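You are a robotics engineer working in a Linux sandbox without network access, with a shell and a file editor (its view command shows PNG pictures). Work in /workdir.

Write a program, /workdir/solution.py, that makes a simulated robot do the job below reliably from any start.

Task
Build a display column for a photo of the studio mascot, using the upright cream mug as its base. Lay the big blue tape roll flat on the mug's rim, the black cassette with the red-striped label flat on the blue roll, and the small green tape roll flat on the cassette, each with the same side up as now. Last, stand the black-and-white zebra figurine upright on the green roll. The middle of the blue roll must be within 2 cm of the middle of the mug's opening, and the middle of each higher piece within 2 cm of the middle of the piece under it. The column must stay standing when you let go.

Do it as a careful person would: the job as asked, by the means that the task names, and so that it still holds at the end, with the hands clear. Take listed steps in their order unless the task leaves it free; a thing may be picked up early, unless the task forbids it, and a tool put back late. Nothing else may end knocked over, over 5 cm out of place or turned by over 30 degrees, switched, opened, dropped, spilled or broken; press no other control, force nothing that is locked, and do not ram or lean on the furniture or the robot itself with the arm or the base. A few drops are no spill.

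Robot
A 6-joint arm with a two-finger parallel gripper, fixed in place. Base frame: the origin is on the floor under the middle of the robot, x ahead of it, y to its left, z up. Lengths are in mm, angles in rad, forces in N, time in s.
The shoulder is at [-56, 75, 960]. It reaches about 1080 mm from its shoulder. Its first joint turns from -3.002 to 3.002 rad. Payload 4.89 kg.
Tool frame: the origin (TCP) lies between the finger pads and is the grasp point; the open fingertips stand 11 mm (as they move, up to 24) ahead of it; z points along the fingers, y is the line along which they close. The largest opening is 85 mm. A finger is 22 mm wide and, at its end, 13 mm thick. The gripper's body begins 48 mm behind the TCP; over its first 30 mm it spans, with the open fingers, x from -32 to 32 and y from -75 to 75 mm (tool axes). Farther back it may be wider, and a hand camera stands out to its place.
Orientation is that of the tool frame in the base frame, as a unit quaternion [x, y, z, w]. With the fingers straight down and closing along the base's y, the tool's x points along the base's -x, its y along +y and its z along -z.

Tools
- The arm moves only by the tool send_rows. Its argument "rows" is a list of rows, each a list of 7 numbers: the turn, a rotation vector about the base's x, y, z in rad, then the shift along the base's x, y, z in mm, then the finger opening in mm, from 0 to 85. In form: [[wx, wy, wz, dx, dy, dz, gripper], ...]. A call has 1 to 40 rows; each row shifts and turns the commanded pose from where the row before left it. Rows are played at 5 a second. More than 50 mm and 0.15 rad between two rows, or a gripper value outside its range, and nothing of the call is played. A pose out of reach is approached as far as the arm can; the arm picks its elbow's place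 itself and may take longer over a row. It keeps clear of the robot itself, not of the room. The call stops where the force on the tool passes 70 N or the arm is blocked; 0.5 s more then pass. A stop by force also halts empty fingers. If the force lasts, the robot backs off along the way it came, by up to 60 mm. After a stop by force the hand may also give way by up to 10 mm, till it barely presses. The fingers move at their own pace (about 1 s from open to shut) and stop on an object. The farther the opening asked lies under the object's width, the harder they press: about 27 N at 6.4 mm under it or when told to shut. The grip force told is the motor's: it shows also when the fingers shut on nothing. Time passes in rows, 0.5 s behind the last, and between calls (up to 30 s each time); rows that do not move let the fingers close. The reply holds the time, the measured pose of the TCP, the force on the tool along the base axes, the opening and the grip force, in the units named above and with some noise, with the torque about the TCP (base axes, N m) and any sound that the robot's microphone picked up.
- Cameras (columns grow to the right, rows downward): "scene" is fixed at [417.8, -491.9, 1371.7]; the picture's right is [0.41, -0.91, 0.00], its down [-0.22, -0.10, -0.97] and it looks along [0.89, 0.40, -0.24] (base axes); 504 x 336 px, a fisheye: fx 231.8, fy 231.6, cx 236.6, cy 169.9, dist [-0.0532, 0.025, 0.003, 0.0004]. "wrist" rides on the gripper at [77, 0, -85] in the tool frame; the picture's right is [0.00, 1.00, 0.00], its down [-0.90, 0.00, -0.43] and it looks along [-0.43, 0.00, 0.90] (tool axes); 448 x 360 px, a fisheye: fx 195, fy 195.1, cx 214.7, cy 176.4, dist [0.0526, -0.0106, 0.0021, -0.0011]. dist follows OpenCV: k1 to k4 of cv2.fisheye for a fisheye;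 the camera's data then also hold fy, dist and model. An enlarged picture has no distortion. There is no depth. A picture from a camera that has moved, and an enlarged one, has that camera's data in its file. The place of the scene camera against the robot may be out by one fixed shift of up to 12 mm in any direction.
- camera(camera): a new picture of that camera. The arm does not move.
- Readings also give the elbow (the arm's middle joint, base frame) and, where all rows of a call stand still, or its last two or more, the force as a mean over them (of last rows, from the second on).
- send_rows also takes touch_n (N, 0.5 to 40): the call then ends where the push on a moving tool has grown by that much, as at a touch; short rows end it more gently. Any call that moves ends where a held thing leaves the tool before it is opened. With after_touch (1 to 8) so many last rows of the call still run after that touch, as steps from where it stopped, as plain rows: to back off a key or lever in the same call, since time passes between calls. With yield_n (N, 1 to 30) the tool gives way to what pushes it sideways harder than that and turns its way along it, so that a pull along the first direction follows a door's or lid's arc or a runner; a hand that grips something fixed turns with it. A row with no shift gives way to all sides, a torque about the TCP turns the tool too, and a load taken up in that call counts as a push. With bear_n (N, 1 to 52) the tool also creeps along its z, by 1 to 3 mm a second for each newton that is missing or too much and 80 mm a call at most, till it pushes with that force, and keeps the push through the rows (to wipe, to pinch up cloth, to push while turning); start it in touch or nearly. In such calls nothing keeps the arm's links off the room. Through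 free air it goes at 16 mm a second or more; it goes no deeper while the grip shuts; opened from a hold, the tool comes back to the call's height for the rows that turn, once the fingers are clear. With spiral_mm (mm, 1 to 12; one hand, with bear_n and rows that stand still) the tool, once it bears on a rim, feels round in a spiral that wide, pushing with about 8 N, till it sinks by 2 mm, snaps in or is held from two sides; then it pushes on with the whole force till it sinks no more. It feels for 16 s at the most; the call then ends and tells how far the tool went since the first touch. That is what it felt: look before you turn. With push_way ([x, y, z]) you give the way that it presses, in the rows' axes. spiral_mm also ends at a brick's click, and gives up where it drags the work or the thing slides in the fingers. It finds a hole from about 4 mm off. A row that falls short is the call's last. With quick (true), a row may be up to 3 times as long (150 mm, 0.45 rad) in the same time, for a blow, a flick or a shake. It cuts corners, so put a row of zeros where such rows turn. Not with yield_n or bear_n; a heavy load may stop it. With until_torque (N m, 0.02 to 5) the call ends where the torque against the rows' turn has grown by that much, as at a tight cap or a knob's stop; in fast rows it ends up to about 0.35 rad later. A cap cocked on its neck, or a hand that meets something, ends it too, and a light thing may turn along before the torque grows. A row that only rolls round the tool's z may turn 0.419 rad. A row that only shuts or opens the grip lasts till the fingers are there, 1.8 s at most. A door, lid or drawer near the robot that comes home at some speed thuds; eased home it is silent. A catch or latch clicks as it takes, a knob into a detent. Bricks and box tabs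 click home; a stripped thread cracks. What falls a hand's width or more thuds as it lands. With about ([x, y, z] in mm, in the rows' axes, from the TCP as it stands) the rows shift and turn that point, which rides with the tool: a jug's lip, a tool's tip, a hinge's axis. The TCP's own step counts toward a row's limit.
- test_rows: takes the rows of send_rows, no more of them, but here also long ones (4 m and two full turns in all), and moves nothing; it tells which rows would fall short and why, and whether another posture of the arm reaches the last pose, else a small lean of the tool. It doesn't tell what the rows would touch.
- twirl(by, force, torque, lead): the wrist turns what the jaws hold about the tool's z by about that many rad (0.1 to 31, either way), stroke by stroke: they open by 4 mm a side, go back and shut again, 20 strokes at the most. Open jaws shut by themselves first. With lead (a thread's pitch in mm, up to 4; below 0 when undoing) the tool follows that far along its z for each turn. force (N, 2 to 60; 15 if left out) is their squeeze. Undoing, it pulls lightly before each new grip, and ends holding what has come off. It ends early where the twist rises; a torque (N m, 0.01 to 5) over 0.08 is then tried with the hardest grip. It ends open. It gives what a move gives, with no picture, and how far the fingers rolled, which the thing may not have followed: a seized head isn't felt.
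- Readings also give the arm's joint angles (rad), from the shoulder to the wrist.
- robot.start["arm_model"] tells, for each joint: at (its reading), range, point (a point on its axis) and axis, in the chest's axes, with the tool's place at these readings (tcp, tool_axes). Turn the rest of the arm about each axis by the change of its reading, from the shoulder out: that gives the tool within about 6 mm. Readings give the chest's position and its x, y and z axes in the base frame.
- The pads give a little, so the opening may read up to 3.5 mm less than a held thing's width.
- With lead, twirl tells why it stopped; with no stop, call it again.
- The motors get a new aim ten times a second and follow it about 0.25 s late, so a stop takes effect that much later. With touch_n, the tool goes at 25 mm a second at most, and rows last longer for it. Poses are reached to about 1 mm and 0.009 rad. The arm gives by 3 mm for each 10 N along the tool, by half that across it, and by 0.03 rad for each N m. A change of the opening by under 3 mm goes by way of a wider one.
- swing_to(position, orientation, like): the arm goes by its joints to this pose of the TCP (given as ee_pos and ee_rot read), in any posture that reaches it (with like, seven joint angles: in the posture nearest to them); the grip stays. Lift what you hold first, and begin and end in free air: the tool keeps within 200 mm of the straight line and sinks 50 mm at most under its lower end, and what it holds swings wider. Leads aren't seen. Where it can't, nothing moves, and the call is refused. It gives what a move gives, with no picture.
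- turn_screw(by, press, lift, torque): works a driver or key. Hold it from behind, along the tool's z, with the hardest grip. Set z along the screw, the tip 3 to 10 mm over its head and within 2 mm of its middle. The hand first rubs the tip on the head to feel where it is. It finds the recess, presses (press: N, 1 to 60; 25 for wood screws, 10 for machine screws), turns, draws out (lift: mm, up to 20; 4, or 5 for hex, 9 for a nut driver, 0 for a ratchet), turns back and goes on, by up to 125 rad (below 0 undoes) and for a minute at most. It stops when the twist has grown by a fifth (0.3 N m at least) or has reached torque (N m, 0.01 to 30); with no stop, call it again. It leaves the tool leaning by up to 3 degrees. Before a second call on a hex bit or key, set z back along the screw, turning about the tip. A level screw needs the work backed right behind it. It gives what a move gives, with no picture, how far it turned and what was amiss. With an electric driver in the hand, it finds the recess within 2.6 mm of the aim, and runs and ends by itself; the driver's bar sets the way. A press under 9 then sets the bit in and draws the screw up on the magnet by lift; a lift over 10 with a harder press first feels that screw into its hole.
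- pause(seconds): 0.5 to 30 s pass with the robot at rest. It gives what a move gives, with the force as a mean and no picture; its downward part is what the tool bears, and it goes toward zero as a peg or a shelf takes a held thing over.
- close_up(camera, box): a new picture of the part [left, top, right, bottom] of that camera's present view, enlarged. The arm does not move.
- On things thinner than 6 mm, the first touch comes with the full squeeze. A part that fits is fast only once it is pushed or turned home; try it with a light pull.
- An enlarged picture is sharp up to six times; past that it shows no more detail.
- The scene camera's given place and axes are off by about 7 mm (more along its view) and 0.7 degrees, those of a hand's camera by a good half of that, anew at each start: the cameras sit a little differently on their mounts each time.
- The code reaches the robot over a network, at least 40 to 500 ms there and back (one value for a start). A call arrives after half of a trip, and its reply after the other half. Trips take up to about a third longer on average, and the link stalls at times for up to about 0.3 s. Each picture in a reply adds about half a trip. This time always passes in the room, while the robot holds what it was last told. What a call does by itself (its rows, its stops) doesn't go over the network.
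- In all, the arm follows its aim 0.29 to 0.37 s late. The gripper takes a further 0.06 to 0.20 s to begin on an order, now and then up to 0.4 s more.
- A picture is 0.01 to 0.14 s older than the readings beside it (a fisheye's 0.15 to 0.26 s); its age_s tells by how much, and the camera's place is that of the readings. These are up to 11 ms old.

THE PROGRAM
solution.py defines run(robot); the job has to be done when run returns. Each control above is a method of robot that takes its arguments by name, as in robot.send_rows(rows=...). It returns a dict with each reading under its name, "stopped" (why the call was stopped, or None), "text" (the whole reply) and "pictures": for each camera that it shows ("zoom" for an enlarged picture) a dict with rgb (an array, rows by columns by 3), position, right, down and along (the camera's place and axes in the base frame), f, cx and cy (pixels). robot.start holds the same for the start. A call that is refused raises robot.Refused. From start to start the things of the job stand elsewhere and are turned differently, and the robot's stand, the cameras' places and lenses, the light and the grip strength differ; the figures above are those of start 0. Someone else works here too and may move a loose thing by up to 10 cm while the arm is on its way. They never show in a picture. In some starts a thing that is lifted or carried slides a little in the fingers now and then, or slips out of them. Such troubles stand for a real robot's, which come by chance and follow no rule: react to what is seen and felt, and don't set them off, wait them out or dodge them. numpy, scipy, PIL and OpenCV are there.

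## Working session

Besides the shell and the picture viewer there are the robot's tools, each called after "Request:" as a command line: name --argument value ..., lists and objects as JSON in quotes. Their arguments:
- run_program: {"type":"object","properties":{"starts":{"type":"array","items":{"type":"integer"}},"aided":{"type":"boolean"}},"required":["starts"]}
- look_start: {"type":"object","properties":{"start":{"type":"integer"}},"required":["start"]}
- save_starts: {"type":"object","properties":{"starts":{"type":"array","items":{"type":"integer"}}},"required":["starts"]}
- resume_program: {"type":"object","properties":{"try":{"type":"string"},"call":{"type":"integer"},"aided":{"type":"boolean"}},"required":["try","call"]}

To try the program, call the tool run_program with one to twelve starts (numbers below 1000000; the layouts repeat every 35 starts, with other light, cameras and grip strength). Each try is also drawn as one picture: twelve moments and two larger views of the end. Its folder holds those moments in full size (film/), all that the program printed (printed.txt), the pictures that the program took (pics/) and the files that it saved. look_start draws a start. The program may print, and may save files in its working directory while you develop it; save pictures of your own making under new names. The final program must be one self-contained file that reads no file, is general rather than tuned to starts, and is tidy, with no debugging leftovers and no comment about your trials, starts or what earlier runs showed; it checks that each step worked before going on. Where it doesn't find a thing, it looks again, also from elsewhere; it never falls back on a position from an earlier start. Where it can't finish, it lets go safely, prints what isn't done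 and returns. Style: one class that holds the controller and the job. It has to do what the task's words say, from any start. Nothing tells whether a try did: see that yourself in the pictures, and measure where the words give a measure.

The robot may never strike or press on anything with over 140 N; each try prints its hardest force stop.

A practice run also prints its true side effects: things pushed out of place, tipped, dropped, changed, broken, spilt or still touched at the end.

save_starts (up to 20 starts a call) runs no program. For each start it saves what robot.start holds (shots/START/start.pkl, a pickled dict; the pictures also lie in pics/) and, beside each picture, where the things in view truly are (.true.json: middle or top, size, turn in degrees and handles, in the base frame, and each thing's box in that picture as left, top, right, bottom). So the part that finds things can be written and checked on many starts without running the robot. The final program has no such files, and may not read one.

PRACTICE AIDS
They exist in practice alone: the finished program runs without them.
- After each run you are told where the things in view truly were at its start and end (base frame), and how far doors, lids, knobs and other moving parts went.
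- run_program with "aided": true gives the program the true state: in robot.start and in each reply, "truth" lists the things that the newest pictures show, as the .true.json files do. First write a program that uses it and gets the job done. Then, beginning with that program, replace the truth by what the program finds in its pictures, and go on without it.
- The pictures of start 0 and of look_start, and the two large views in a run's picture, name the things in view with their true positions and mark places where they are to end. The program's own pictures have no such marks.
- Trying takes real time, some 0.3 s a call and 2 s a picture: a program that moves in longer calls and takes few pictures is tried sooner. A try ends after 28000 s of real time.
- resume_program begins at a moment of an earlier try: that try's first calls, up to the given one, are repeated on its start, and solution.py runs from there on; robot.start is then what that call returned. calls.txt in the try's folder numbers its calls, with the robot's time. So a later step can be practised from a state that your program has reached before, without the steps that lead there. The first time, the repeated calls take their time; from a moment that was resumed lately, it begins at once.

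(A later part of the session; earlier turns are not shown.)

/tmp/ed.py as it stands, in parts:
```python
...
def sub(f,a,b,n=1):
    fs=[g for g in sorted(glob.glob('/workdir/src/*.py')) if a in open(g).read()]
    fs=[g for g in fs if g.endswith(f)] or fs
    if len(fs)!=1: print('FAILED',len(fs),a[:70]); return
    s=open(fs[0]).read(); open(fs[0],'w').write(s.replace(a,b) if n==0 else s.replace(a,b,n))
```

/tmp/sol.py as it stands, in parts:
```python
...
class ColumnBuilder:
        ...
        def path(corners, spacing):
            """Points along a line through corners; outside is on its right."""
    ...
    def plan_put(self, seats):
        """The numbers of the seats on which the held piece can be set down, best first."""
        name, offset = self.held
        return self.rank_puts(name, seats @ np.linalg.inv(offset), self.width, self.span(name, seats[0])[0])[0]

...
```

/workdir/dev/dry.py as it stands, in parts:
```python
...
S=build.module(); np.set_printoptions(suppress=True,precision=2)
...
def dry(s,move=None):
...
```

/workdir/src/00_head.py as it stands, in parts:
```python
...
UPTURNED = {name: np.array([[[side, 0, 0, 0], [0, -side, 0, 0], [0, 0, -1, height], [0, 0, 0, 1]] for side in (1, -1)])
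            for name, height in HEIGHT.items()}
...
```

```bash
cd /workdir/dev; cat /tmp/d3.py; cat dry.py; cat x_log.py; cat x_drop.py; cat build.py; cat ed.py
```

```text
import sys; sys.path.insert(0,'/workdir/dev')
from dry import *
def flip(b,D,T):
    for n in ('blue roll','cassette','green roll'): T[n]=T[n]@S.UPTURNED[n][0]
for s in map(int,sys.argv[1:]): dry(s,flip)
import sys,time,types; sys.path.insert(0,'/workdir/dev')
from view import *; import build
S=build.module(); np.set_printoptions(suppress=True,precision=2)
class Fake:
    Refused=KeyError
    def __init__(s,st): s.start=st; s.t=0; s.calls=0; s.low=99
    def put(s,P,post,op):
        j=s.b.inverse(P,post)[0]
        return {'ee_pos':P[:3,3],'ee_rot':Rot.from_matrix(P[:3,:3]).as_quat(),'joint angles':np.insert(j,2,0),'opening':op,'stopped':None,'text':'','wrist_force':[0,0,0]}
    def send_rows(s,rows,**k):
        b=s.b; P=b.tool(); s.t+=len(rows)/5+.7; s.calls+=1
        for r in rows:
            assert np.linalg.norm(r[3:6])<=50 and np.linalg.norm(r[:3])<=.15,r
            P[:3,:3]=Rot.from_rotvec(r[:3]).as_matrix()@P[:3,:3]; P[:3,3]+=r[3:6]; s.top=max(getattr(s,'top',0),P[2,3])
        x=s.put(P,np.sign(b.joints()[4]),max(b.grip,s.w))
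        if k.get('touch_n')==2.5 and b.held: x=s.put(b.shifted(b.tool(),-4*S.UP),np.sign(b.joints()[4]),max(b.grip,s.w)); x['stopped']='touch'
        return x
    def swing_to(s,position,orientation,like):
        P=np.eye(4); P[:3,:3]=Rot.from_quat(orientation).as_matrix(); P[:3,3]=position; return s.put(P,np.sign(like[5]),s.b.grip)
def dry(s,move=None):
    R=Fake(start(s)); b=S.ColumnBuilder(R); R.b=b; R.w=0; D=truedesk(s); T=truths(s%35); T['zebra']=D@b.frame([328,-1077,1013],np.radians(68)); T.setdefault('green roll',D@b.frame([350,-250,800]))
    if move: move(b,D,T)
    log=[]
    def find_desk(): b.send(b.forward(b.joint_line(b.joints(),b.inverse(b.lookout(np.arctan2(*(T['blue roll'][:3,3]-b.base)[1::-1])))[0],36))[0]); b.desk=D
    def scan(names,spots):
        inside=lambda n:np.linalg.norm(spots-T[n][:3,3],axis=1).min()<29
        if 'zebra' in names: log.append('scan%d'%np.linalg.norm((b.tool()@b.mount-T['zebra'])[:3,3]))
        return [(n,(T[n],.9,99)) for n in names if inside(n)]
    b.look_about=lambda n:None; b.find_desk=find_desk; b.scan=scan; b.observe=lambda *a:True; b.check_hold=b.column_stayed=lambda **k:True; b.fit=lambda n,p,pose,*a,**k:(pose,1,99)
    def approach(n,_f=b.approach):
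        g,w=_f(n); R.w=w; z=g[:3,2]
        log.append('%s t%.0f'%(n[:4],np.degrees(np.arccos(-z[2])))+(' w%d h%.0f d%.0f'%(w,np.degrees(np.arctan2(-g[0,1],g[1,1])),b.tip_length(44)+(g[:3,3]-[0,0,16])@z) if n=='zebra' else '')); return g,w
    def route(*a,_f=b.route):
        r=_f(*a)
        if r is None: log.append('NOROUTE')
        return r
    def pull(n,_f=b.pull_out): R.w=0; log.append('pull'); return _f(n)
    def turn(_f=b.turn_over): log.append('turn'); _f(); log.append('t%.0f'%np.degrees(np.arccos(-b.held[1][2,2])))
    def carry(seats,_f=b.carry_beside):
        f=lambda:(np.linalg.inv(D)@b.tool()@b.held[1])[:3,3].round().astype(int)
        a=f(); R.top=0; _f(seats)
        if b.held[0]!='zebra': log.append('%s>%s top%d col%s'%(a[:2],f()[:2],R.top,(np.linalg.inv(D)@seats[0])[:2,3].round().astype(int) if b.held[0]=='blue roll' else ''))
    b.carry_beside=carry
    b.turn_over=turn; b.approach=approach; b.route=route; b.pull_out=pull
    S.print=lambda x:log.append(x[:60]) if 'Not done' not in x else 0
    t=time.time(); b.work(); print(s,*log,'sim%d cpu%d'%(R.t,time.time()-t),sep=' | ',flush=True); return b
if __name__=='__main__':
    for s in map(int,sys.argv[1:]): dry(s)
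import pickle,time,traceback
_NAMES={'mug':'mug','masking tape':'blue roll','cassette':'cassette','insulating tape':'green roll','zebra figurine':'zebra'}
def _truepose(t):
    n=_NAMES[t['name']]; a=np.radians(t['yaw']); p=np.array(t['centre'],float); p[2]=t['foot_top_z'][0]
    if n=='mug': p[:2]-=19*np.array([np.cos(a),np.sin(a)])
    if n=='zebra': a+=np.pi; p[:2]-=12.5*np.array([np.cos(a),np.sin(a)])
    return ColumnBuilder.frame(p,a)@(UPTURNED[n][0] if t['tilt']>170 else np.eye(4))
class _Spy:
    def __init__(s,r): s._r=r; s.start=r.start; s.Refused=r.Refused; s.truth={}; s.n=0; s.clock=0; s.notes=[]; s.take(r.start)
    def take(s,x):
        T=x.get('truth') or []
        if isinstance(T,dict): T=T.get('things',[])
        for t in T:
            if t['name'] in _NAMES: s.truth[_NAMES[t['name']]]=t
        s.clock=x.get('clock',s.clock)
    def __getattr__(s,k):
        def f(**kw):
            x=getattr(s._r,k)(**kw); s.n+=1; s.take(x)
            if x.get('stopped') and 'as much as was asked' not in x['stopped'] or 'out of reach' in x['text'] or 'thud' in x['text'] or 'sound' in x['text']: _say(s,'!!',k,x.get('stopped'),x.get('ee_pos'),x.get('opening'),x.get('wrist_force'),[l[:150] for l in x['text'].split('\n') if any(w in l for w in('reach','thud','sound','hear'))])
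            elif x.get('stopped'): _say(s,'  touch',x.get('ee_pos'),x.get('wrist_force'),x.get('ft_torque'))
            if k=='send_rows': s.notes.append((s.n,kw,{a:v for a,v in x.items() if a not in('pictures','truth')}))
            return x
        return f
def _deskerr(b,D,spy):
    t=spy.truth.get('zebra')
    return 'zebra at %s'%np.round((np.linalg.inv(D)@_truepose(t))[:2,3]-[328,-1077],1) if t else ''
def _say(spy,*a):
    with open('trace.txt','a') as f: print(spy.n,round(spy.clock),*a,file=f)
def _instrument(robot):
    spy=_Spy(robot); old=None
    if 'RESUME' in globals(): spy.start,old=pickle.load(open('/workdir/runs/%s/log.pkl'%RESUME[0],'rb'))[:2]; old=old[RESUME[1]]; spy.n=old['call']; spy.truth=old['truth']
    b=ColumnBuilder(spy); recs=[]
    if old: b.reading=dict(old['reading'],**robot.start); b.places=dict(old['places']); b.held=old['held']; b.column=list(old['column']); b.desk=old['desk']; b.mount_error=old['mount_error']; b.grip=old['grip']; b.width=old['width']; b.fallen=set(old.get('fallen',ROLLS))
    pass; r1=lambda x:np.round(x,1).tolist()
    def state(): return dict(reading={k:v for k,v in b.reading.items() if k not in('pictures','truth')},places=dict(b.places),held=b.held,column=list(b.column),desk=b.desk,mount_error=b.mount_error.copy(),grip=b.grip,width=b.width,fallen=set(b.fallen),truth=dict(spy.truth),call=spy.n)
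    for m in('look','look_closely'):
        def w(*a,_f=getattr(b,m)):
            p=_f(*a); recs.append(dict(state(),pic={k:v for k,v in p.items() if k not in('colour','clear')},fits=[])); return p
        setattr(b,m,w)
    def fitlog(name,r):
        t=spy.truth.get(name); e=''
        if name=='desk': e=_deskerr(b,r[0],spy)
        if t and r[0] is not None: e='err %s tilt %s/%s'%(r1((r[0]-_truepose(t))[:3,3]),r1(np.degrees(np.arccos(np.clip(r[0][2,2],-1,1)))),t['tilt'])
        if recs: recs[-1]['fits'].append((name,r))
        if r[1]>0.5 or not quiet[0]: _say(spy,'  #%d'%(len(recs)-1),name,round(r[1],2),r[2],e)
    depth=[0]; quiet=[0]
    def tape_end(n,p,_f=b.tape_end):
        v=_f(n,p); _say(spy,' side',n,round(float(v),2),'true tilt',spy.truth.get(n,{}).get('tilt')); return v
    b.tape_end=tape_end
    def scan(*a,_f=b.scan):
        quiet[0]=1; r=_f(*a); quiet[0]=0; return r
    b.scan=scan
    for m in('search','fit','sight_askew'):
        def w(name,*a,_f=getattr(b,m),**k):
            depth[0]+=1; r=_f(name,*a,**k); depth[0]-=1
            if not depth[0]: fitlog(name,r)
            return r
        setattr(b,m,w)
    for m in('pick','put','lower','calibrate','survey','rummage','examine','find_desk','stack','locate','set_aside','turn_over','read_side','carry_beside','check_column','column_stayed','hover','pull_out','flip_wrist','stand_clear','check_hold'):
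        if not hasattr(b,m): continue
        def w(*a,_f=getattr(b,m),_m=m,**k):
            _m=='check_hold' or _say(spy,_m,*[x for x in a if isinstance(x,str)]); r=_f(*a,**k)
            if _m=='calibrate': _say(spy,' mount',r1(b.mount_error*[1,1,1,57,57,57]))
            if _m=='column_stayed' and not r: _say(spy,' NOT stayed')
            if _m=='check_hold' and not r: _say(spy,'!! hold not seen')
            if _m=='lower': _say(spy,' ok' if r else ' NOT OK',b.reading['wrist_force'],b.reading['opening'])
            if _m=='pick': _say(spy,' held',b.reading['opening'],'tilt',r1(np.degrees(np.arccos(min(1,-b.tool()[2,2])))),r1(b.joints()))
            return r
        setattr(b,m,w)
    return spy,b,recs,state
def run(robot):
    spy,b,recs,state=_instrument(robot)
    try: _main(spy,b) if '_main' in globals() else b.work()
    except Exception: _say(spy,traceback.format_exc()); print(traceback.format_exc()[-300:])
    finally: pickle.dump((spy.start,recs),open('log.pkl','wb')); pickle.dump(spy.notes,open('notes.pkl','wb')); _say(spy,'end cpu',round(time.process_time()))
DROP=['blue roll','cassette','green roll']
def _main(spy,b):
    rng=np.random.default_rng(int(spy.start['pictures']['wrist']['rgb'].sum())+SEED); todo=set(DROP); send=spy._r.send_rows; st={'drive':0}
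    def drive(*a,_f=b.drive):
        st['drive']=1
        try: return _f(*a)
        finally: st['drive']=0
    b.drive=drive
    def send_rows(rows,**k):
        f=_Spy.__getattr__(spy,'send_rows')
        if st['drive'] and b.held and b.held[0] in todo and rng.random()<len(rows)/14 and len(rows)>4:
            todo.discard(b.held[0]); n=rng.integers(1,len(rows)-2); w=b.width+5
            x=f(rows=rows[:n]+[r[:6]+[w] for r in rows[n:n+3]]+[[0]*6+[w]]*2)
            _say(spy,'!! FORCED DROP',b.held[0],np.round(np.linalg.inv(b.desk)@[*x['ee_pos'],1])[:3])
            return dict(f(rows=[[0]*7]*6),stopped='left the tool')
        return f(rows=rows,**k)
    spy.send_rows=send_rows
    b.work()
SEED=0
import glob,sys
def text(): return ''.join(open(f).read() for f in sorted(glob.glob('/workdir/src/*.py')))
def module():
    import types; m=types.ModuleType('sol'); open('/tmp/sol.py','w').write(text()); exec(compile(text(),'/tmp/sol.py','exec'),m.__dict__); return m
if __name__=='__main__':
    open('/workdir/solution.py','w').write(text()+''.join('\n'+open(f).read() for f in sys.argv[1:]))
import glob
def sub(f,a,b,n=1):
    fs=[g for g in sorted(glob.glob('/workdir/src/*.py')) if a in open(g).read()]
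    fs=[g for g in fs if g.endswith(f)] or fs
    if len(fs)!=1: print('FAILED',len(fs),a[:70]); return
    s=open(fs[0]).read(); open(fs[0],'w').write(s.replace(a,b) if n==0 else s.replace(a,b,n))
```

```bash
cd /workdir/dev; cat > /tmp/d4.py <<'E'
import sys; sys.path.insert(0,'/workdir/dev')
from dry import *
def flip(b,D,T):
    cal=b.calibrate
    def c():
        cal(); T['blue roll']=T['blue roll']@S.UPTURNED['blue roll'][0]; b.places['blue roll']=T['blue roll']
    b.calibrate=c
for s in map(int,sys.argv[1:]): dry(s,flip)
E
(python3 /tmp/d4.py 0 3 4 5 > /tmp/a.txt 2>&1 &) ; python3 /tmp/d4.py 7 9 10 11; sleep 5; cat /tmp/a.txt
```

```text
7 | blue t148 | turn | Trying again: held like that, the blue roll could not be tur | blue t148 | turn | Trying again: held like that, the blue roll could not be tur | blue t148 | turn | Trying again: held like that, the blue roll could not be tur | blue t148 | turn | Trying again: held like that, the blue roll could not be tur | blue t148 | turn | Trying again: held like that, the blue roll could not be tur | blue t148 | turn | Trying again: held like that, the blue roll could not be tur | blue t148 | turn | Trying again: held like that, the blue roll could not be tur | blue t148 | turn | Trying again: held like that, the blue roll could not be tur | blue t148 | turn | Trying again: held like that, the blue roll could not be tur | blue t148 | turn | Trying again: held like that, the blue roll could not be tur | blue t148 | turn | Trying again: held like that, the blue roll could not be tur | blue t148 | turn | Trying again: held like that, the blue roll could not be tur | blue t148 | turn | Trying again: held like that, the blue roll could not be tur | blue t148 | turn | Trying again: held like that, the blue roll could not be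 tur | Stopped: too many things went wrong. | sim626 cpu70
9 | blue t141 | turn | Trying again: held like that, the blue roll could not be tur | blue t32 | [ 170 -220]>[ 170 -220] top0 col[  73 -502] | cass t0 | [  45 -216]>[ 151 -346] top875 col | pull | gree t0 | [ 190 -260]>[ 141 -363] top877 col | scan377 | zebr t65 w44 h-65 d12 | The column stands. | sim290 cpu47
10 | blue t141 | turn | blue t32 | t32 | [ 70 -80]>[ 70 -80] top0 col[  97 -502] | cass t0 | [  43 -215]>[ 132 -329] top875 col | gree t34 | [ 259 -299]>[ 175 -347] top873 col | scan401 | zebr t0 w34 h0 d-24 | The column stands. | sim262 cpu39
11 | blue t141 | turn | Trying again: held like that, the blue roll could not be tur | blue t32 | [  70 -300]>[ 125 -313] top905 col[  90 -487] | cass t0 | [  75 -176]>[ 130 -294] top876 col | gree t29 | [ 261 -226]>[ 205 -360] top879 col | scan399 | zebr t0 w34 h0 d-24 | The column stands. | sim275 cpu49
0 | blue t141 | turn | blue t32 | t32 | [  70 -280]>[  70 -280] top0 col[ 113 -523] | cass t0 | [  94 -133]>[ 147 -349] top876 col | pull | gree t0 | [ 190 -260]>[ 147 -349] top877 col | scan385 | zebr t65 w44 h-65 d12 | The column stands. | sim303 cpu55
3 | blue t141 | turn | blue t32 | t32 | [ 150 -300]>[ 150 -300] top0 col[  42 -471] | cass t0 | [ 113 -176]>[ 130 -298] top876 col | gree t23 | [ 245 -322]>[ 186 -381] top879 col | scan401 | zebr t0 w34 h0 d-24 | The column stands. | sim250 cpu37
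4 | blue t141 | turn | blue t32 | t32 | [  70 -280]>[  70 -280] top0 col[  56 -521] | cass t11 | [ 129 -140]>[ 134 -365] top878 col | pull | gree t0 | [ 190 -220]>[ 134 -365] top877 col | scan396 | zebr t65 w44 h-65 d12 | The column stands. | sim279 cpu41
5 | blue t141 | turn | blue t32 | t32 | [  70 -480]>[  70 -480] top0 col[ 256 -359] | cass t6 | [  78 -152]>[ 154 -203] top876 col | pull | gree t17 | [ 150 -220]>[ 145 -260] top878 col | scan401 | zebr t0 w34 h0 d-24 | The column stands. | sim281 cpu47
```

```bash
cd /workdir/dev; cat > /tmp/d5.py <<'E'
import sys; sys.path.insert(0,'/workdir/dev')
from dry import *
def flip(b,D,T):
    cal=b.calibrate
    def c():
        cal(); T['blue roll']=T['blue roll']@S.UPTURNED['blue roll'][0]; b.places['blue roll']=T['blue roll']
    b.calibrate=c
    n=[0]
    def turn(_f=b.turn_over):
        n[0]+=1
        if n[0]>1: raise RuntimeError('stop')
        r0,l0,g0=b.rank,b.lower,b.go_to_any
        def rank(ways,*a,**k):
            r=r0(ways,*a,**k); print('rank',ways.shape,len(r[0]),r[1][:2]); return r
        def lower(s,l):
            r=l0(s,l); print('lower',r,l); return r
        b.rank,b.lower=rank,lower
        try: _f()
        finally: b.rank,b.lower=r0,l0
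    b.turn_over=turn
for s in map(int,sys.argv[1:]): dry(s,flip)
E
python3 /tmp/d5.py 7 2>&1 | head -30; python3 /tmp/d5.py 9 2>&1| head -30
```

```text
rank (0, 9, 4, 4) 0 []
rank (0, 9, 4, 4) 0 []
rank (192, 9, 4, 4) 0 []
rank (36, 5, 4, 4) 15 [1.31 1.34]
rank (0, 1, 4, 4) 0 []
rank (1, 5, 4, 4) 1 [1.25]
lower True 10
7 | blue t148 | turn | Trying again: held like that, the blue roll could not be tur | blue t148 | turn | Stopped: stop. | sim116 cpu15
rank (0, 8, 4, 4) 0 []
rank (168, 8, 4, 4) 10 [1.41 1.65]
rank (1, 5, 4, 4) 0 []
lower False 6
rank (360, 8, 4, 4) 16 [1.14 1.17]
rank (1, 5, 4, 4) 0 []
lower False 6
rank (12, 5, 4, 4) 0 []
rank (0, 1, 4, 4) 0 []
rank (108, 5, 4, 4) 0 []
rank (0, 1, 4, 4) 0 []
rank (360, 5, 4, 4) 0 []
rank (0, 1, 4, 4) 0 []
rank (360, 5, 4, 4) 134 [0.7 0.7]
rank (0, 1, 4, 4) 0 []
rank (1, 5, 4, 4) 1 [0.57]
lower True 45
9 | blue t141 | turn | Trying again: held like that, the blue roll could not be tur | blue t32 | [ 170 -220]>[ 170 -220] top0 col[  73 -502] | cass t0 | [  45 -216]>[ 151 -346] top875 col | pull | gree t0 | [ 190 -260]>[ 141 -363] top877 col | scan377 | zebr t65 w44 h-65 d12 | The column stands. | sim290 cpu66
```

```bash
cd /workdir/dev; python3 - <<'E'
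from ed import sub
sub('','(tilt < 0.54) |','(tilt < 0.59) |')
sub('','''            ways = seats[:, None] @ swing
''','''            seats = seats[self.plan_put(seats)] if len(seats) else seats
            ways = seats[:, None] @ swing
''')
E
(python3 /tmp/d4.py 0 3 4 5 > /tmp/a.txt 2>&1 &) ; python3 /tmp/d4.py 7 9 10 11 | cut -c1-300; sleep 5; cut -c1-300 /tmp/a.txt
```

```text
7 | blue t141 | turn | blue t32 | t32 | [  70 -320]>[  70 -320] top0 col[  67 -465] | cass t0 | [ 109 -186]>[ 145 -309] top876 col | gree t0 | [ 213 -381]>[ 210 -375] top876 col | scan401 | zebr t65 w44 h-65 d12 | The column stands. | sim249 cpu95
9 | blue t141 | turn | blue t32 | t32 | [ 170 -220]>[ 170 -220] top0 col[  73 -502] | cass t0 | [  45 -216]>[ 151 -346] top875 col | pull | gree t0 | [ 190 -260]>[ 141 -363] top877 col | scan377 | zebr t65 w44 h-65 d12 | The column stands. | sim271 cpu113
10 | blue t141 | turn | blue t32 | t32 | [  70 -340]>[  70 -340] top0 col[  97 -502] | cass t0 | [  43 -215]>[ 132 -329] top875 col | gree t34 | [ 253 -288]>[ 175 -347] top873 col | scan401 | zebr t0 w34 h0 d-24 | The column stands. | sim255 cpu101
11 | blue t141 | turn | blue t7 | t7 | [  70 -320]>[  70 -320] top0 col[  90 -487] | cass t0 | [  75 -176]>[ 130 -294] top876 col | gree t29 | [ 261 -226]>[ 178 -314] top879 col | scan399 | zebr t0 w34 h0 d-24 | The column stands. | sim253 cpu88
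0 | blue t141 | turn | blue t32 | t32 | [  70 -280]>[  70 -280] top0 col[ 113 -523] | cass t0 | [  94 -133]>[ 147 -349] top876 col | pull | gree t0 | [ 190 -260]>[ 147 -349] top877 col | scan385 | zebr t65 w44 h-65 d12 | The column stands. | sim303 cpu109
3 | blue t141 | turn | blue t32 | t32 | [ 150 -300]>[ 150 -300] top0 col[  42 -471] | cass t0 | [ 113 -176]>[ 130 -298] top876 col | gree t23 | [ 245 -322]>[ 186 -381] top879 col | scan401 | zebr t0 w34 h0 d-24 | The column stands. | sim250 cpu102
4 | blue t141 | turn | blue t32 | t32 | [  70 -280]>[  70 -280] top0 col[  56 -521] | cass t11 | [ 129 -140]>[ 134 -365] top878 col | pull | gree t0 | [ 190 -220]>[ 134 -365] top877 col | scan396 | zebr t65 w44 h-65 d12 | The column stands. | sim279 cpu93
```

```bash
cd /workdir/dev; python3 build.py x_log.py; uptime; ls ../runs | tail -3
```

```text
 17:46:33 up  1:13,  0 users,  load average: 2.08, 1.91, 2.10
033_start56
033_start57
033_start58
```

Request:
run_program --starts '[49,56,47,59,60,61,62,63,65,66,67,68]' --aided true

```text
start 49: the program ran to its end; ended at 41 s after 11 calls; force stops 0; side effects: none; picture: runs/034_start49/film.png
truly, at the start (base frame, mm): masking tape middle [730.0, 16.0, 812.0], turned 145.0 degrees; mug middle [628.0, -115.0, 847.0], turned 122.0 degrees; cassette middle [824.0, 121.0, 804.0], turned -135.0 degrees; insulating tape middle [907.0, -4.0, 809.0], turned 102.0 degrees; zebra figurine middle [402.0, -706.0, 1056.0], turned -157.0 degrees
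truly, at the end (base frame, mm): masking tape middle [730.0, 16.0, 812.0], turned 145.0 degrees; mug middle [628.0, -115.0, 847.0], turned 122.0 degrees; cassette middle [824.0, 121.0, 804.0], turned -135.0 degrees; insulating tape middle [907.0, -4.0, 809.0], turned 102.0 degrees; zebra figurine middle [402.0, -706.0, 1056.0], turned -157.0 degrees; pocket tuner middle [1052.0, -96.0, 1013.0], turned -104.0 degrees; jack adapter middle [1074.0, 6.0, 1000.0], turned -110.0 degrees; recorder record button middle [999.0, 50.0, 875.0], slid to -0.0 (shut 0.0, open 2.0); jack adapter middle [1079.0, 29.0, 1000.0], turned -103.0 degrees; interface link button middle [740.0, -215.0, 836.0], slid to -0.0 (shut 0.0, open 2.0); wooden wedge middle [1005.0, -199.0, 1006.0], turned -175.0 degrees; interface cut button middle [761.0, -236.0, 842.0], slid to -0.0 (shut 0.0, open 2.0); interface mute button middle [714.0, -240.0, 836.0], slid to -0.0 (shut 0.0, open 2.0); interface 48v button middle [782.0, -258.0, 848.0], slid to -0.0 (shut 0.0, open 2.0); interface phase button middle [735.0, -261.0, 842.0], slid to -0.0 (shut 0.0, open 2.0); piano c 2 key middle [667.0, -28.0, 730.0], turned to -0.0 degrees (shut 0.0, open 3.0)
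truly, parts that move: interface level dial turns from 0 (shut) to 270 (open) degrees: 130 at the start, 130 to 130 on the way, 130 at the end; piano c 2 key turns from 0 (shut) to 3 (open) degrees: -0 at the start, -0 to -0 on the way, -0 at the end; interface link button slides from 0 (shut) to 2 (open) mm: -0 at the start, -0 to -0 on the way, -0 at the end; recorder record button slides from 0 (shut) to 2 (open) mm: -0 at the start, -0 to -0 on the way, -0 at the end; interface cut button slides from 0 (shut) to 2 (open) mm: -0 at the start, -0 to -0 on the way, -0 at the end; interface 48v button slides from 0 (shut) to 2 (open) mm: -0 at the start, -0 to -0 on the way, -0 at the end; recorder play button slides from 0 (shut) to 2 (open) mm: -0 at the start, -0 to -0 on the way, -0 at the end; interface mute button slides from 0 (shut) to 2 (open) mm: -0 at the start, -0 to -0 on the way, -0 at the end
on.py", line 925, in observe
    self.places[name] = self.shifted(fit[0], -doubtful * deeper * ray * [1, 1, 0])
                                             ^^^^^^^^^
TypeError: The numpy boolean negative, the `-` operator, is not supported, use the `~` operator or the logical_not function instead.

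start 56: the program ran to its end; ended at 69 s after 18 calls; force stops 0; side effects: none; picture: runs/034_start56/film.png
truly, at the start (base frame, mm): masking tape middle [495.0, -155.0, 812.0], turned 80.0 degrees; mug middle [511.0, -299.0, 847.0], turned 179.0 degrees; cassette middle [588.0, -7.0, 804.0], turned -90.0 degrees; insulating tape middle [793.0, -122.0, 809.0], turned -42.0 degrees; zebra figurine middle [733.0, -865.0, 1056.0], turned -112.0 degrees; jack adapter middle [692.0, 133.0, 1000.0], turned -58.0 degrees; jack adapter middle [705.0, 113.0, 1000.0], turned -65.0 degrees; jack adapter middle [714.0, 100.0, 1000.0], turned -60.0 degrees; recorder power button middle [606.0, 164.0, 875.0], slid to -0.0 (shut 0.0, open 2.0); recorder new button middle [610.0, 146.0, 875.0], slid to -0.0 (shut 0.0, open 2.0); recorder check button middle [614.0, 128.0, 875.0], slid to -0.0 (shut 0.0, open 2.0); recorder play button middle [618.0, 110.0, 875.0], slid to -0.0 (shut 0.0, open 2.0); recorder record button middle [622.0, 92.0, 875.0], slid to -0.0 (shut 0.0, open 2.0); pocket tuner middle [761.0, 26.0, 1013.0], turned -59.0 degrees; portable recorder middle [638.0, 133.0, 848.0], turned -78.0 degrees; concrete block middle [843.0, 69.0, 1018.0], turned -62.0 degrees
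truly, at the end (base frame, mm): masking tape middle [495.0, -155.0, 812.0], turned 80.0 degrees; mug middle [511.0, -299.0, 847.0], turned 179.0 degrees; cassette middle [588.0, -7.0, 804.0], turned -90.0 degrees; insulating tape middle [793.0, -122.0, 809.0], turned -42.0 degrees; zebra figurine middle [733.0, -865.0, 1056.0], turned -112.0 degrees; interface link button middle [625.0, -279.0, 836.0], slid to -0.0 (shut 0.0, open 2.0); interface cut button middle [655.0, -279.0, 842.0], slid to -0.0 (shut 0.0, open 2.0); interface mute button middle [624.0, -315.0, 836.0], slid to -0.0 (shut 0.0, open 2.0); interface phase button middle [655.0, -315.0, 842.0], slid to -0.0 (shut 0.0, open 2.0); interface 48v button middle [686.0, -280.0, 848.0], slid to -0.0 (shut 0.0, open 2.0); interface pad button middle [685.0, -316.0, 848.0], slid to -0.0 (shut 0.0, open 2.0); wooden shim middle [745.0, -365.0, 973.0], turned -104.0 degrees; interface level dial middle [638.0, -381.0, 846.0], turned to 130.0 degrees (shut 0.0, open 270.0); piano d 2 key middle [443.0, -222.0, 731.0], turned to -0.0 degrees (shut 0.0, open 3.0); wooden wedge middle [801.0, -81.0, 1006.0], turned -130.0 degrees; piano e 2 key middle [442.0, -247.0, 730.0], turned to -0.0 degrees (shut 0.0, open 3.0)
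truly, parts that move: recorder power button slides from 0 (shut) to 2 (open) mm: -0 at the start, -0 to -0 on the way, -0 at the end; recorder new button slides from 0 (shut) to 2 (open) mm: -0 at the start, -0 to -0 on the way, -0 at the end; recorder check button slides from 0 (shut) to 2 (open) mm: -0 at the start, -0 to -0 on the way, -0 at the end; recorder play button slides from 0 (shut) to 2 (open) mm: -0 at the start, -0 to -0 on the way, -0 at the end; recorder record button slides from 0 (shut) to 2 (open) mm: -0 at the start, -0 to -0 on the way, -0 at the end; piano c 2 key turns from 0 (shut) to 3 (open) degrees: -0 at the start, -0 to -0 on the way, -0 at the end; interface link button slides from 0 (shut) to 2 (open) mm: -0 at the start, -0 to -0 on the way, -0 at the end; interface cut button slides from 0 (shut) to 2 (open) mm: -0 at the start, -0 to -0 on the way, -0 at the end
on.py", line 925, in observe
    self.places[name] = self.shifted(fit[0], -doubtful * deeper * ray * [1, 1, 0])
                                             ^^^^^^^^^
TypeError: The numpy boolean negative, the `-` operator, is not supported, use the `~` operator or the logical_not function instead.

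start 47: the program ran to its end; ended at 46 s after 11 calls; force stops 0; side effects: none; picture: runs/034_start47/film.png
truly, at the start (base frame, mm): masking tape middle [553.0, -699.0, 812.0], turned 125.0 degrees; mug middle [361.0, -597.0, 847.0], turned 124.0 degrees; cassette middle [665.0, -563.0, 804.0], turned 180.0 degrees; insulating tape middle [557.0, -851.0, 809.0], turned -21.0 degrees; zebra figurine middle [-215.0, -834.0, 1056.0], turned 158.0 degrees; ctrl key middle [211.0, -590.0, 807.0], slid to -0.0 (shut 0.0, open 2.0); fn key middle [187.0, -589.0, 807.0], slid to -0.0 (shut 0.0, open 2.0); shift key middle [201.0, -608.0, 809.0], slid to -0.0 (shut 0.0, open 2.0); piano a 2 key middle [333.0, -542.0, 730.0], turned to -0.0 degrees (shut 0.0, open 3.0); piano g 2 key middle [358.0, -542.0, 730.0], turned to -0.0 degrees (shut 0.0, open 3.0); caps key middle [205.0, -626.0, 810.0], slid to -0.0 (shut 0.0, open 2.0); piano b 2 key middle [310.0, -541.0, 730.0], turned to -0.0 degrees (shut 0.0, open 3.0); piano f 2 key middle [381.0, -541.0, 730.0], turned to -0.0 degrees (shut 0.0, open 3.0); alt key middle [164.0, -589.0, 807.0], slid to -0.0 (shut 0.0, open 2.0); piano c 3 key middle [287.0, -542.0, 730.0], turned to -0.0 degrees (shut 0.0, open 3.0); piano e 2 key middle [404.0, -542.0, 730.0], turned to -0.0 degrees (shut 0.0, open 3.0)
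truly, at the end (base frame, mm): masking tape middle [553.0, -699.0, 812.0], turned 125.0 degrees; mug middle [361.0, -597.0, 847.0], turned 124.0 degrees; cassette middle [665.0, -563.0, 804.0], turned 180.0 degrees; insulating tape middle [557.0, -851.0, 809.0], turned -21.0 degrees; zebra figurine middle [-215.0, -834.0, 1056.0], turned 158.0 degrees; pocket tuner middle [676.0, -861.0, 1013.0], turned -149.0 degrees; wooden wedge middle [569.0, -901.0, 1006.0], turned 140.0 degrees; jack adapter middle [750.0, -814.0, 1000.0], turned -150.0 degrees; recorder record button middle [742.0, -722.0, 875.0], slid to -0.0 (shut 0.0, open 2.0); recorder play button middle [760.0, -718.0, 875.0], slid to -0.0 (shut 0.0, open 2.0); interface cut button middle [371.0, -756.0, 842.0], slid to -0.0 (shut 0.0, open 2.0); interface link button middle [371.0, -725.0, 836.0], slid to -0.0 (shut 0.0, open 2.0); concrete block middle [719.0, -943.0, 1018.0], turned -152.0 degrees; recorder check button middle [778.0, -714.0, 875.0], slid to -0.0 (shut 0.0, open 2.0); interface 48v button middle [370.0, -786.0, 848.0], slid to -0.0 (shut 0.0, open 2.0); recorder new button middle [796.0, -710.0, 875.0], slid to -0.0 (shut 0.0, open 2.0)
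truly, parts that move: ctrl key slides from 0 (shut) to 2 (open) mm: -0 at the start, -0 to -0 on the way, -0 at the end; fn key slides from 0 (shut) to 2 (open) mm: -0 at the start, -0 to -0 on the way, -0 at the end; shift key slides from 0 (shut) to 2 (open) mm: -0 at the start, -0 to -0 on the way, -0 at the end; piano a 2 key turns from 0 (shut) to 3 (open) degrees: -0 at the start, -0 to -0 on the way, -0 at the end; piano g 2 key turns from 0 (shut) to 3 (open) degrees: -0 at the start, -0 to -0 on the way, -0 at the end; caps key slides from 0 (shut) to 2 (open) mm: -0 at the start, -0 to -0 on the way, -0 at the end; piano b 2 key turns from 0 (shut) to 3 (open) degrees: -0 at the start, -0 to -0 on the way, -0 at the end; piano f 2 key turns from 0 (shut) to 3 (open) degrees: -0 at the start, -0 to -0 on the way, -0 at the end
on.py", line 925, in observe
    self.places[name] = self.shifted(fit[0], -doubtful * deeper * ray * [1, 1, 0])
                                             ^^^^^^^^^
TypeError: The numpy boolean negative, the `-` operator, is not supported, use the `~` operator or the logical_not function instead.

start 59: the program ran to its end; ended at 40 s after 11 calls; force stops 0; side effects: none; picture: runs/034_start59/film.png
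truly, at the start (base frame, mm): masking tape middle [781.0, -17.0, 812.0], turned -129.0 degrees; mug middle [703.0, -125.0, 847.0], turned 153.0 degrees; cassette middle [936.0, 112.0, 804.0], turned -135.0 degrees; insulating tape middle [898.0, -126.0, 809.0], turned -93.0 degrees
truly, at the end (base frame, mm): masking tape middle [781.0, -17.0, 812.0], turned -129.0 degrees; mug middle [703.0, -125.0, 847.0], turned 153.0 degrees; cassette middle [936.0, 112.0, 804.0], turned -135.0 degrees; insulating tape middle [898.0, -126.0, 809.0], turned -93.0 degrees; interface link button middle [811.0, -215.0, 836.0], slid to -0.0 (shut 0.0, open 2.0); interface cut button middle [832.0, -236.0, 842.0], slid to -0.0 (shut 0.0, open 2.0); pocket tuner middle [1122.0, -96.0, 1013.0], turned -104.0 degrees; interface mute button middle [785.0, -240.0, 836.0], slid to -0.0 (shut 0.0, open 2.0); wooden wedge middle [1075.0, -199.0, 1006.0], turned -175.0 degrees; interface 48v button middle [853.0, -258.0, 848.0], slid to -0.0 (shut 0.0, open 2.0); jack adapter middle [1142.0, -10.0, 1000.0], turned -105.0 degrees; interface phase button middle [806.0, -261.0, 842.0], slid to -0.0 (shut 0.0, open 2.0); interface pad button middle [827.0, -283.0, 848.0], slid to -0.0 (shut 0.0, open 2.0); wooden shim middle [834.0, -360.0, 973.0], turned -149.0 degrees; piano c 2 key middle [738.0, -28.0, 730.0], turned to -0.0 degrees (shut 0.0, open 3.0); piano d 2 key middle [722.0, -46.0, 731.0], turned to -0.0 degrees (shut 0.0, open 3.0)
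truly, parts that move: interface level dial turns from 0 (shut) to 270 (open) degrees: 130 at the start, 130 to 130 on the way, 130 at the end; piano c 2 key turns from 0 (shut) to 3 (open) degrees: -0 at the start, -0 to -0 on the way, -0 at the end; piano d 2 key turns from 0 (shut) to 3 (open) degrees: -0 at the start, -0 to -0 on the way, -0 at the end; piano e 2 key turns from 0 (shut) to 3 (open) degrees: -0 at the start, -0 to -0 on the way, -0 at the end; interface link button slides from 0 (shut) to 2 (open) mm: -0 at the start, -0 to -0 on the way, -0 at the end; interface cut button slides from 0 (shut) to 2 (open) mm: -0 at the start, -0 to -0 on the way, -0 at the end; interface 48v button slides from 0 (shut) to 2 (open) mm: -0 at the start, -0 to -0 on the way, -0 at the end; recorder record button slides from 0 (shut) to 2 (open) mm: -0 at the start, -0 to -0 on the way, -0 at the end
on.py", line 925, in observe
    self.places[name] = self.shifted(fit[0], -doubtful * deeper * ray * [1, 1, 0])
                                             ^^^^^^^^^
TypeError: The numpy boolean negative, the `-` operator, is not supported, use the `~` operator or the logical_not function instead.

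start 60: the program ran to its end; ended at 42 s after 11 calls; force stops 0; side effects: none; picture: runs/034_start60/film.png
truly, at the start (base frame, mm): masking tape middle [192.0, -626.0, 812.0], turned 69.0 degrees; mug middle [9.0, -627.0, 847.0], turned 10.0 degrees; cassette middle [389.0, -631.0, 804.0], turned 180.0 degrees; insulating tape middle [320.0, -911.0, 809.0], turned -172.0 degrees; zebra figurine middle [-515.0, -884.0, 1056.0], turned 158.0 degrees; jack adapter middle [483.0, -842.0, 1000.0], turned -148.0 degrees; jack adapter middle [463.0, -855.0, 1000.0], turned -155.0 degrees; recorder record button middle [442.0, -772.0, 875.0], slid to -0.0 (shut 0.0, open 2.0); jack adapter middle [450.0, -864.0, 1000.0], turned -150.0 degrees; recorder play button middle [460.0, -768.0, 875.0], slid to -0.0 (shut 0.0, open 2.0); recorder check button middle [478.0, -764.0, 875.0], slid to -0.0 (shut 0.0, open 2.0); recorder new button middle [496.0, -760.0, 875.0], slid to -0.0 (shut 0.0, open 2.0); pocket tuner middle [376.0, -911.0, 1013.0], turned -149.0 degrees; piano c 2 key middle [152.0, -592.0, 730.0], turned to -0.0 degrees (shut 0.0, open 3.0); portable recorder middle [483.0, -788.0, 848.0], turned -168.0 degrees; piano d 2 key middle [128.0, -593.0, 731.0], turned to -0.0 degrees (shut 0.0, open 3.0)
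truly, at the end (base frame, mm): masking tape middle [192.0, -626.0, 812.0], turned 69.0 degrees; mug middle [9.0, -627.0, 847.0], turned 10.0 degrees; cassette middle [389.0, -631.0, 804.0], turned 180.0 degrees; insulating tape middle [320.0, -911.0, 809.0], turned -172.0 degrees; zebra figurine middle [-515.0, -884.0, 1056.0], turned 158.0 degrees; interface link button middle [71.0, -775.0, 836.0], slid to -0.0 (shut 0.0, open 2.0); interface cut button middle [71.0, -806.0, 842.0], slid to -0.0 (shut 0.0, open 2.0); interface mute button middle [36.0, -775.0, 836.0], slid to -0.0 (shut 0.0, open 2.0); interface 48v button middle [70.0, -836.0, 848.0], slid to -0.0 (shut 0.0, open 2.0); interface phase button middle [35.0, -805.0, 842.0], slid to -0.0 (shut 0.0, open 2.0); wooden wedge middle [269.0, -951.0, 1006.0], turned 140.0 degrees; pocket tuner middle [376.0, -911.0, 1013.0], turned -149.0 degrees; interface pad button middle [34.0, -835.0, 848.0], slid to -0.0 (shut 0.0, open 2.0); wooden shim middle [-15.0, -895.0, 973.0], turned 166.0 degrees; jack adapter middle [450.0, -864.0, 1000.0], turned -150.0 degrees; interface level dial middle [-31.0, -788.0, 846.0], turned to 130.0 degrees (shut 0.0, open 270.0)
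truly, parts that move: recorder record button slides from 0 (shut) to 2 (open) mm: -0 at the start, -0 to -0 on the way, -0 at the end; recorder play button slides from 0 (shut) to 2 (open) mm: -0 at the start, -0 to -0 on the way, -0 at the end; recorder check button slides from 0 (shut) to 2 (open) mm: -0 at the start, -0 to -0 on the way, -0 at the end; recorder new button slides from 0 (shut) to 2 (open) mm: -0 at the start, -0 to -0 on the way, -0 at the end; piano c 2 key turns from 0 (shut) to 3 (open) degrees: -0 at the start, -0 to -0 on the way, -0 at the end; piano d 2 key turns from 0 (shut) to 3 (open) degrees: -0 at the start, -0 to -0 on the way, -0 at the end; interface level dial turns from 0 (shut) to 270 (open) degrees: 130 at the start, 130 to 130 on the way, 130 at the end; interface link button slides from 0 (shut) to 2 (open) mm: -0 at the start, -0 to -0 on the way, -0 at the end
on.py", line 925, in observe
    self.places[name] = self.shifted(fit[0], -doubtful * deeper * ray * [1, 1, 0])
                                             ^^^^^^^^^
TypeError: The numpy boolean negative, the `-` operator, is not supported, use the `~` operator or the logical_not function instead.

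start 61: the program ran to its end; ended at 43 s after 11 calls; force stops 0; side effects: none; picture: runs/034_start61/film.png
truly, at the start (base frame, mm): masking tape middle [663.0, -23.0, 812.0], turned 137.0 degrees; mug middle [531.0, -128.0, 847.0], turned 179.0 degrees; cassette middle [816.0, 11.0, 804.0], turned -135.0 degrees; insulating tape middle [746.0, -145.0, 809.0], turned -28.0 degrees; zebra figurine middle [331.0, -706.0, 1056.0], turned -157.0 degrees; wooden shim middle [693.0, -361.0, 973.0], turned -149.0 degrees; leather pick pouch middle [744.0, -394.0, 982.0], turned 143.0 degrees; controller trim a knob middle [535.0, -375.0, 869.0], turned to 135.0 degrees (shut 0.0, open 270.0); interface level dial middle [606.0, -296.0, 846.0], turned to 130.0 degrees (shut 0.0, open 270.0); controller trim b knob middle [518.0, -391.0, 869.0], turned to 150.0 degrees (shut 0.0, open 270.0); tick key middle [512.0, -284.0, 814.0], slid to -0.0 (shut 0.0, open 2.0); tab key middle [496.0, -274.0, 812.0], slid to -0.0 (shut 0.0, open 2.0); caps key middle [482.0, -262.0, 810.0], slid to -0.0 (shut 0.0, open 2.0); esc key middle [522.0, -299.0, 815.0], slid to -0.0 (shut 0.0, open 2.0); shift key middle [466.0, -252.0, 809.0], slid to -0.0 (shut 0.0, open 2.0); ctrl key middle [460.0, -233.0, 807.0], slid to -0.0 (shut 0.0, open 2.0)
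truly, at the end (base frame, mm): masking tape middle [663.0, -23.0, 812.0], turned 137.0 degrees; mug middle [531.0, -128.0, 847.0], turned 179.0 degrees; cassette middle [816.0, 11.0, 804.0], turned -135.0 degrees; insulating tape middle [746.0, -145.0, 809.0], turned -28.0 degrees; zebra figurine middle [331.0, -706.0, 1056.0], turned -157.0 degrees; pocket tuner middle [981.0, -96.0, 1013.0], turned -104.0 degrees; wooden wedge middle [934.0, -199.0, 1006.0], turned -175.0 degrees; jack adapter middle [1000.0, -10.0, 1000.0], turned -105.0 degrees; interface link button middle [669.0, -215.0, 836.0], slid to -0.0 (shut 0.0, open 2.0); jack adapter middle [1003.0, 6.0, 1000.0], turned -110.0 degrees; interface cut button middle [690.0, -237.0, 842.0], slid to -0.0 (shut 0.0, open 2.0); jack adapter middle [1008.0, 29.0, 1000.0], turned -103.0 degrees; interface 48v button middle [712.0, -258.0, 848.0], slid to -0.0 (shut 0.0, open 2.0); interface mute button middle [643.0, -240.0, 836.0], slid to -0.0 (shut 0.0, open 2.0); interface phase button middle [665.0, -262.0, 842.0], slid to -0.0 (shut 0.0, open 2.0); interface pad button middle [686.0, -283.0, 848.0], slid to -0.0 (shut 0.0, open 2.0)
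truly, parts that move: controller trim a knob turns from 0 (shut) to 270 (open) degrees: 135 at the start, 135 to 135 on the way, 135 at the end; interface level dial turns from 0 (shut) to 270 (open) degrees: 130 at the start, 130 to 130 on the way, 130 at the end; controller trim b knob turns from 0 (shut) to 270 (open) degrees: 150 at the start, 150 to 150 on the way, 150 at the end; tick key slides from 0 (shut) to 2 (open) mm: -0 at the start, -0 to -0 on the way, -0 at the end; tab key slides from 0 (shut) to 2 (open) mm: -0 at the start, -0 to -0 on the way, -0 at the end; caps key slides from 0 (shut) to 2 (open) mm: -0 at the start, -0 to -0 on the way, -0 at the end; esc key slides from 0 (shut) to 2 (open) mm: -0 at the start, -0 to -0 on the way, -0 at the end; shift key slides from 0 (shut) to 2 (open) mm: -0 at the start, -0 to -0 on the way, -0 at the end
on.py", line 925, in observe
    self.places[name] = self.shifted(fit[0], -doubtful * deeper * ray * [1, 1, 0])
                                             ^^^^^^^^^
TypeError: The numpy boolean negative, the `-` operator, is not supported, use the `~` operator or the logical_not function instead.

start 62: the program ran to its end; ended at 40 s after 11 calls; force stops 0; side effects: none; picture: runs/034_start62/film.png
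truly, at the start (base frame, mm): masking tape middle [460.0, 427.0, 812.0], turned 50.0 degrees; mug middle [555.0, 313.0, 847.0], turned 154.0 degrees; cassette middle [352.0, 604.0, 804.0], turned -45.0 degrees; insulating tape middle [691.0, 647.0, 809.0], turned -20.0 degrees; jack adapter middle [395.0, 796.0, 1000.0], turned -13.0 degrees; recorder new button middle [328.0, 747.0, 875.0], slid to -0.0 (shut 0.0, open 2.0); recorder check button middle [344.0, 737.0, 875.0], slid to -0.0 (shut 0.0, open 2.0); recorder power button middle [313.0, 757.0, 875.0], slid to -0.0 (shut 0.0, open 2.0); recorder play button middle [359.0, 726.0, 875.0], slid to -0.0 (shut 0.0, open 2.0); jack adapter middle [418.0, 791.0, 1000.0], turned -20.0 degrees; recorder record button middle [375.0, 716.0, 875.0], slid to -0.0 (shut 0.0, open 2.0); jack adapter middle [434.0, 788.0, 1000.0], turned -15.0 degrees; portable recorder middle [357.0, 757.0, 848.0], turned -33.0 degrees; concrete block middle [547.0, 857.0, 1018.0], turned -17.0 degrees
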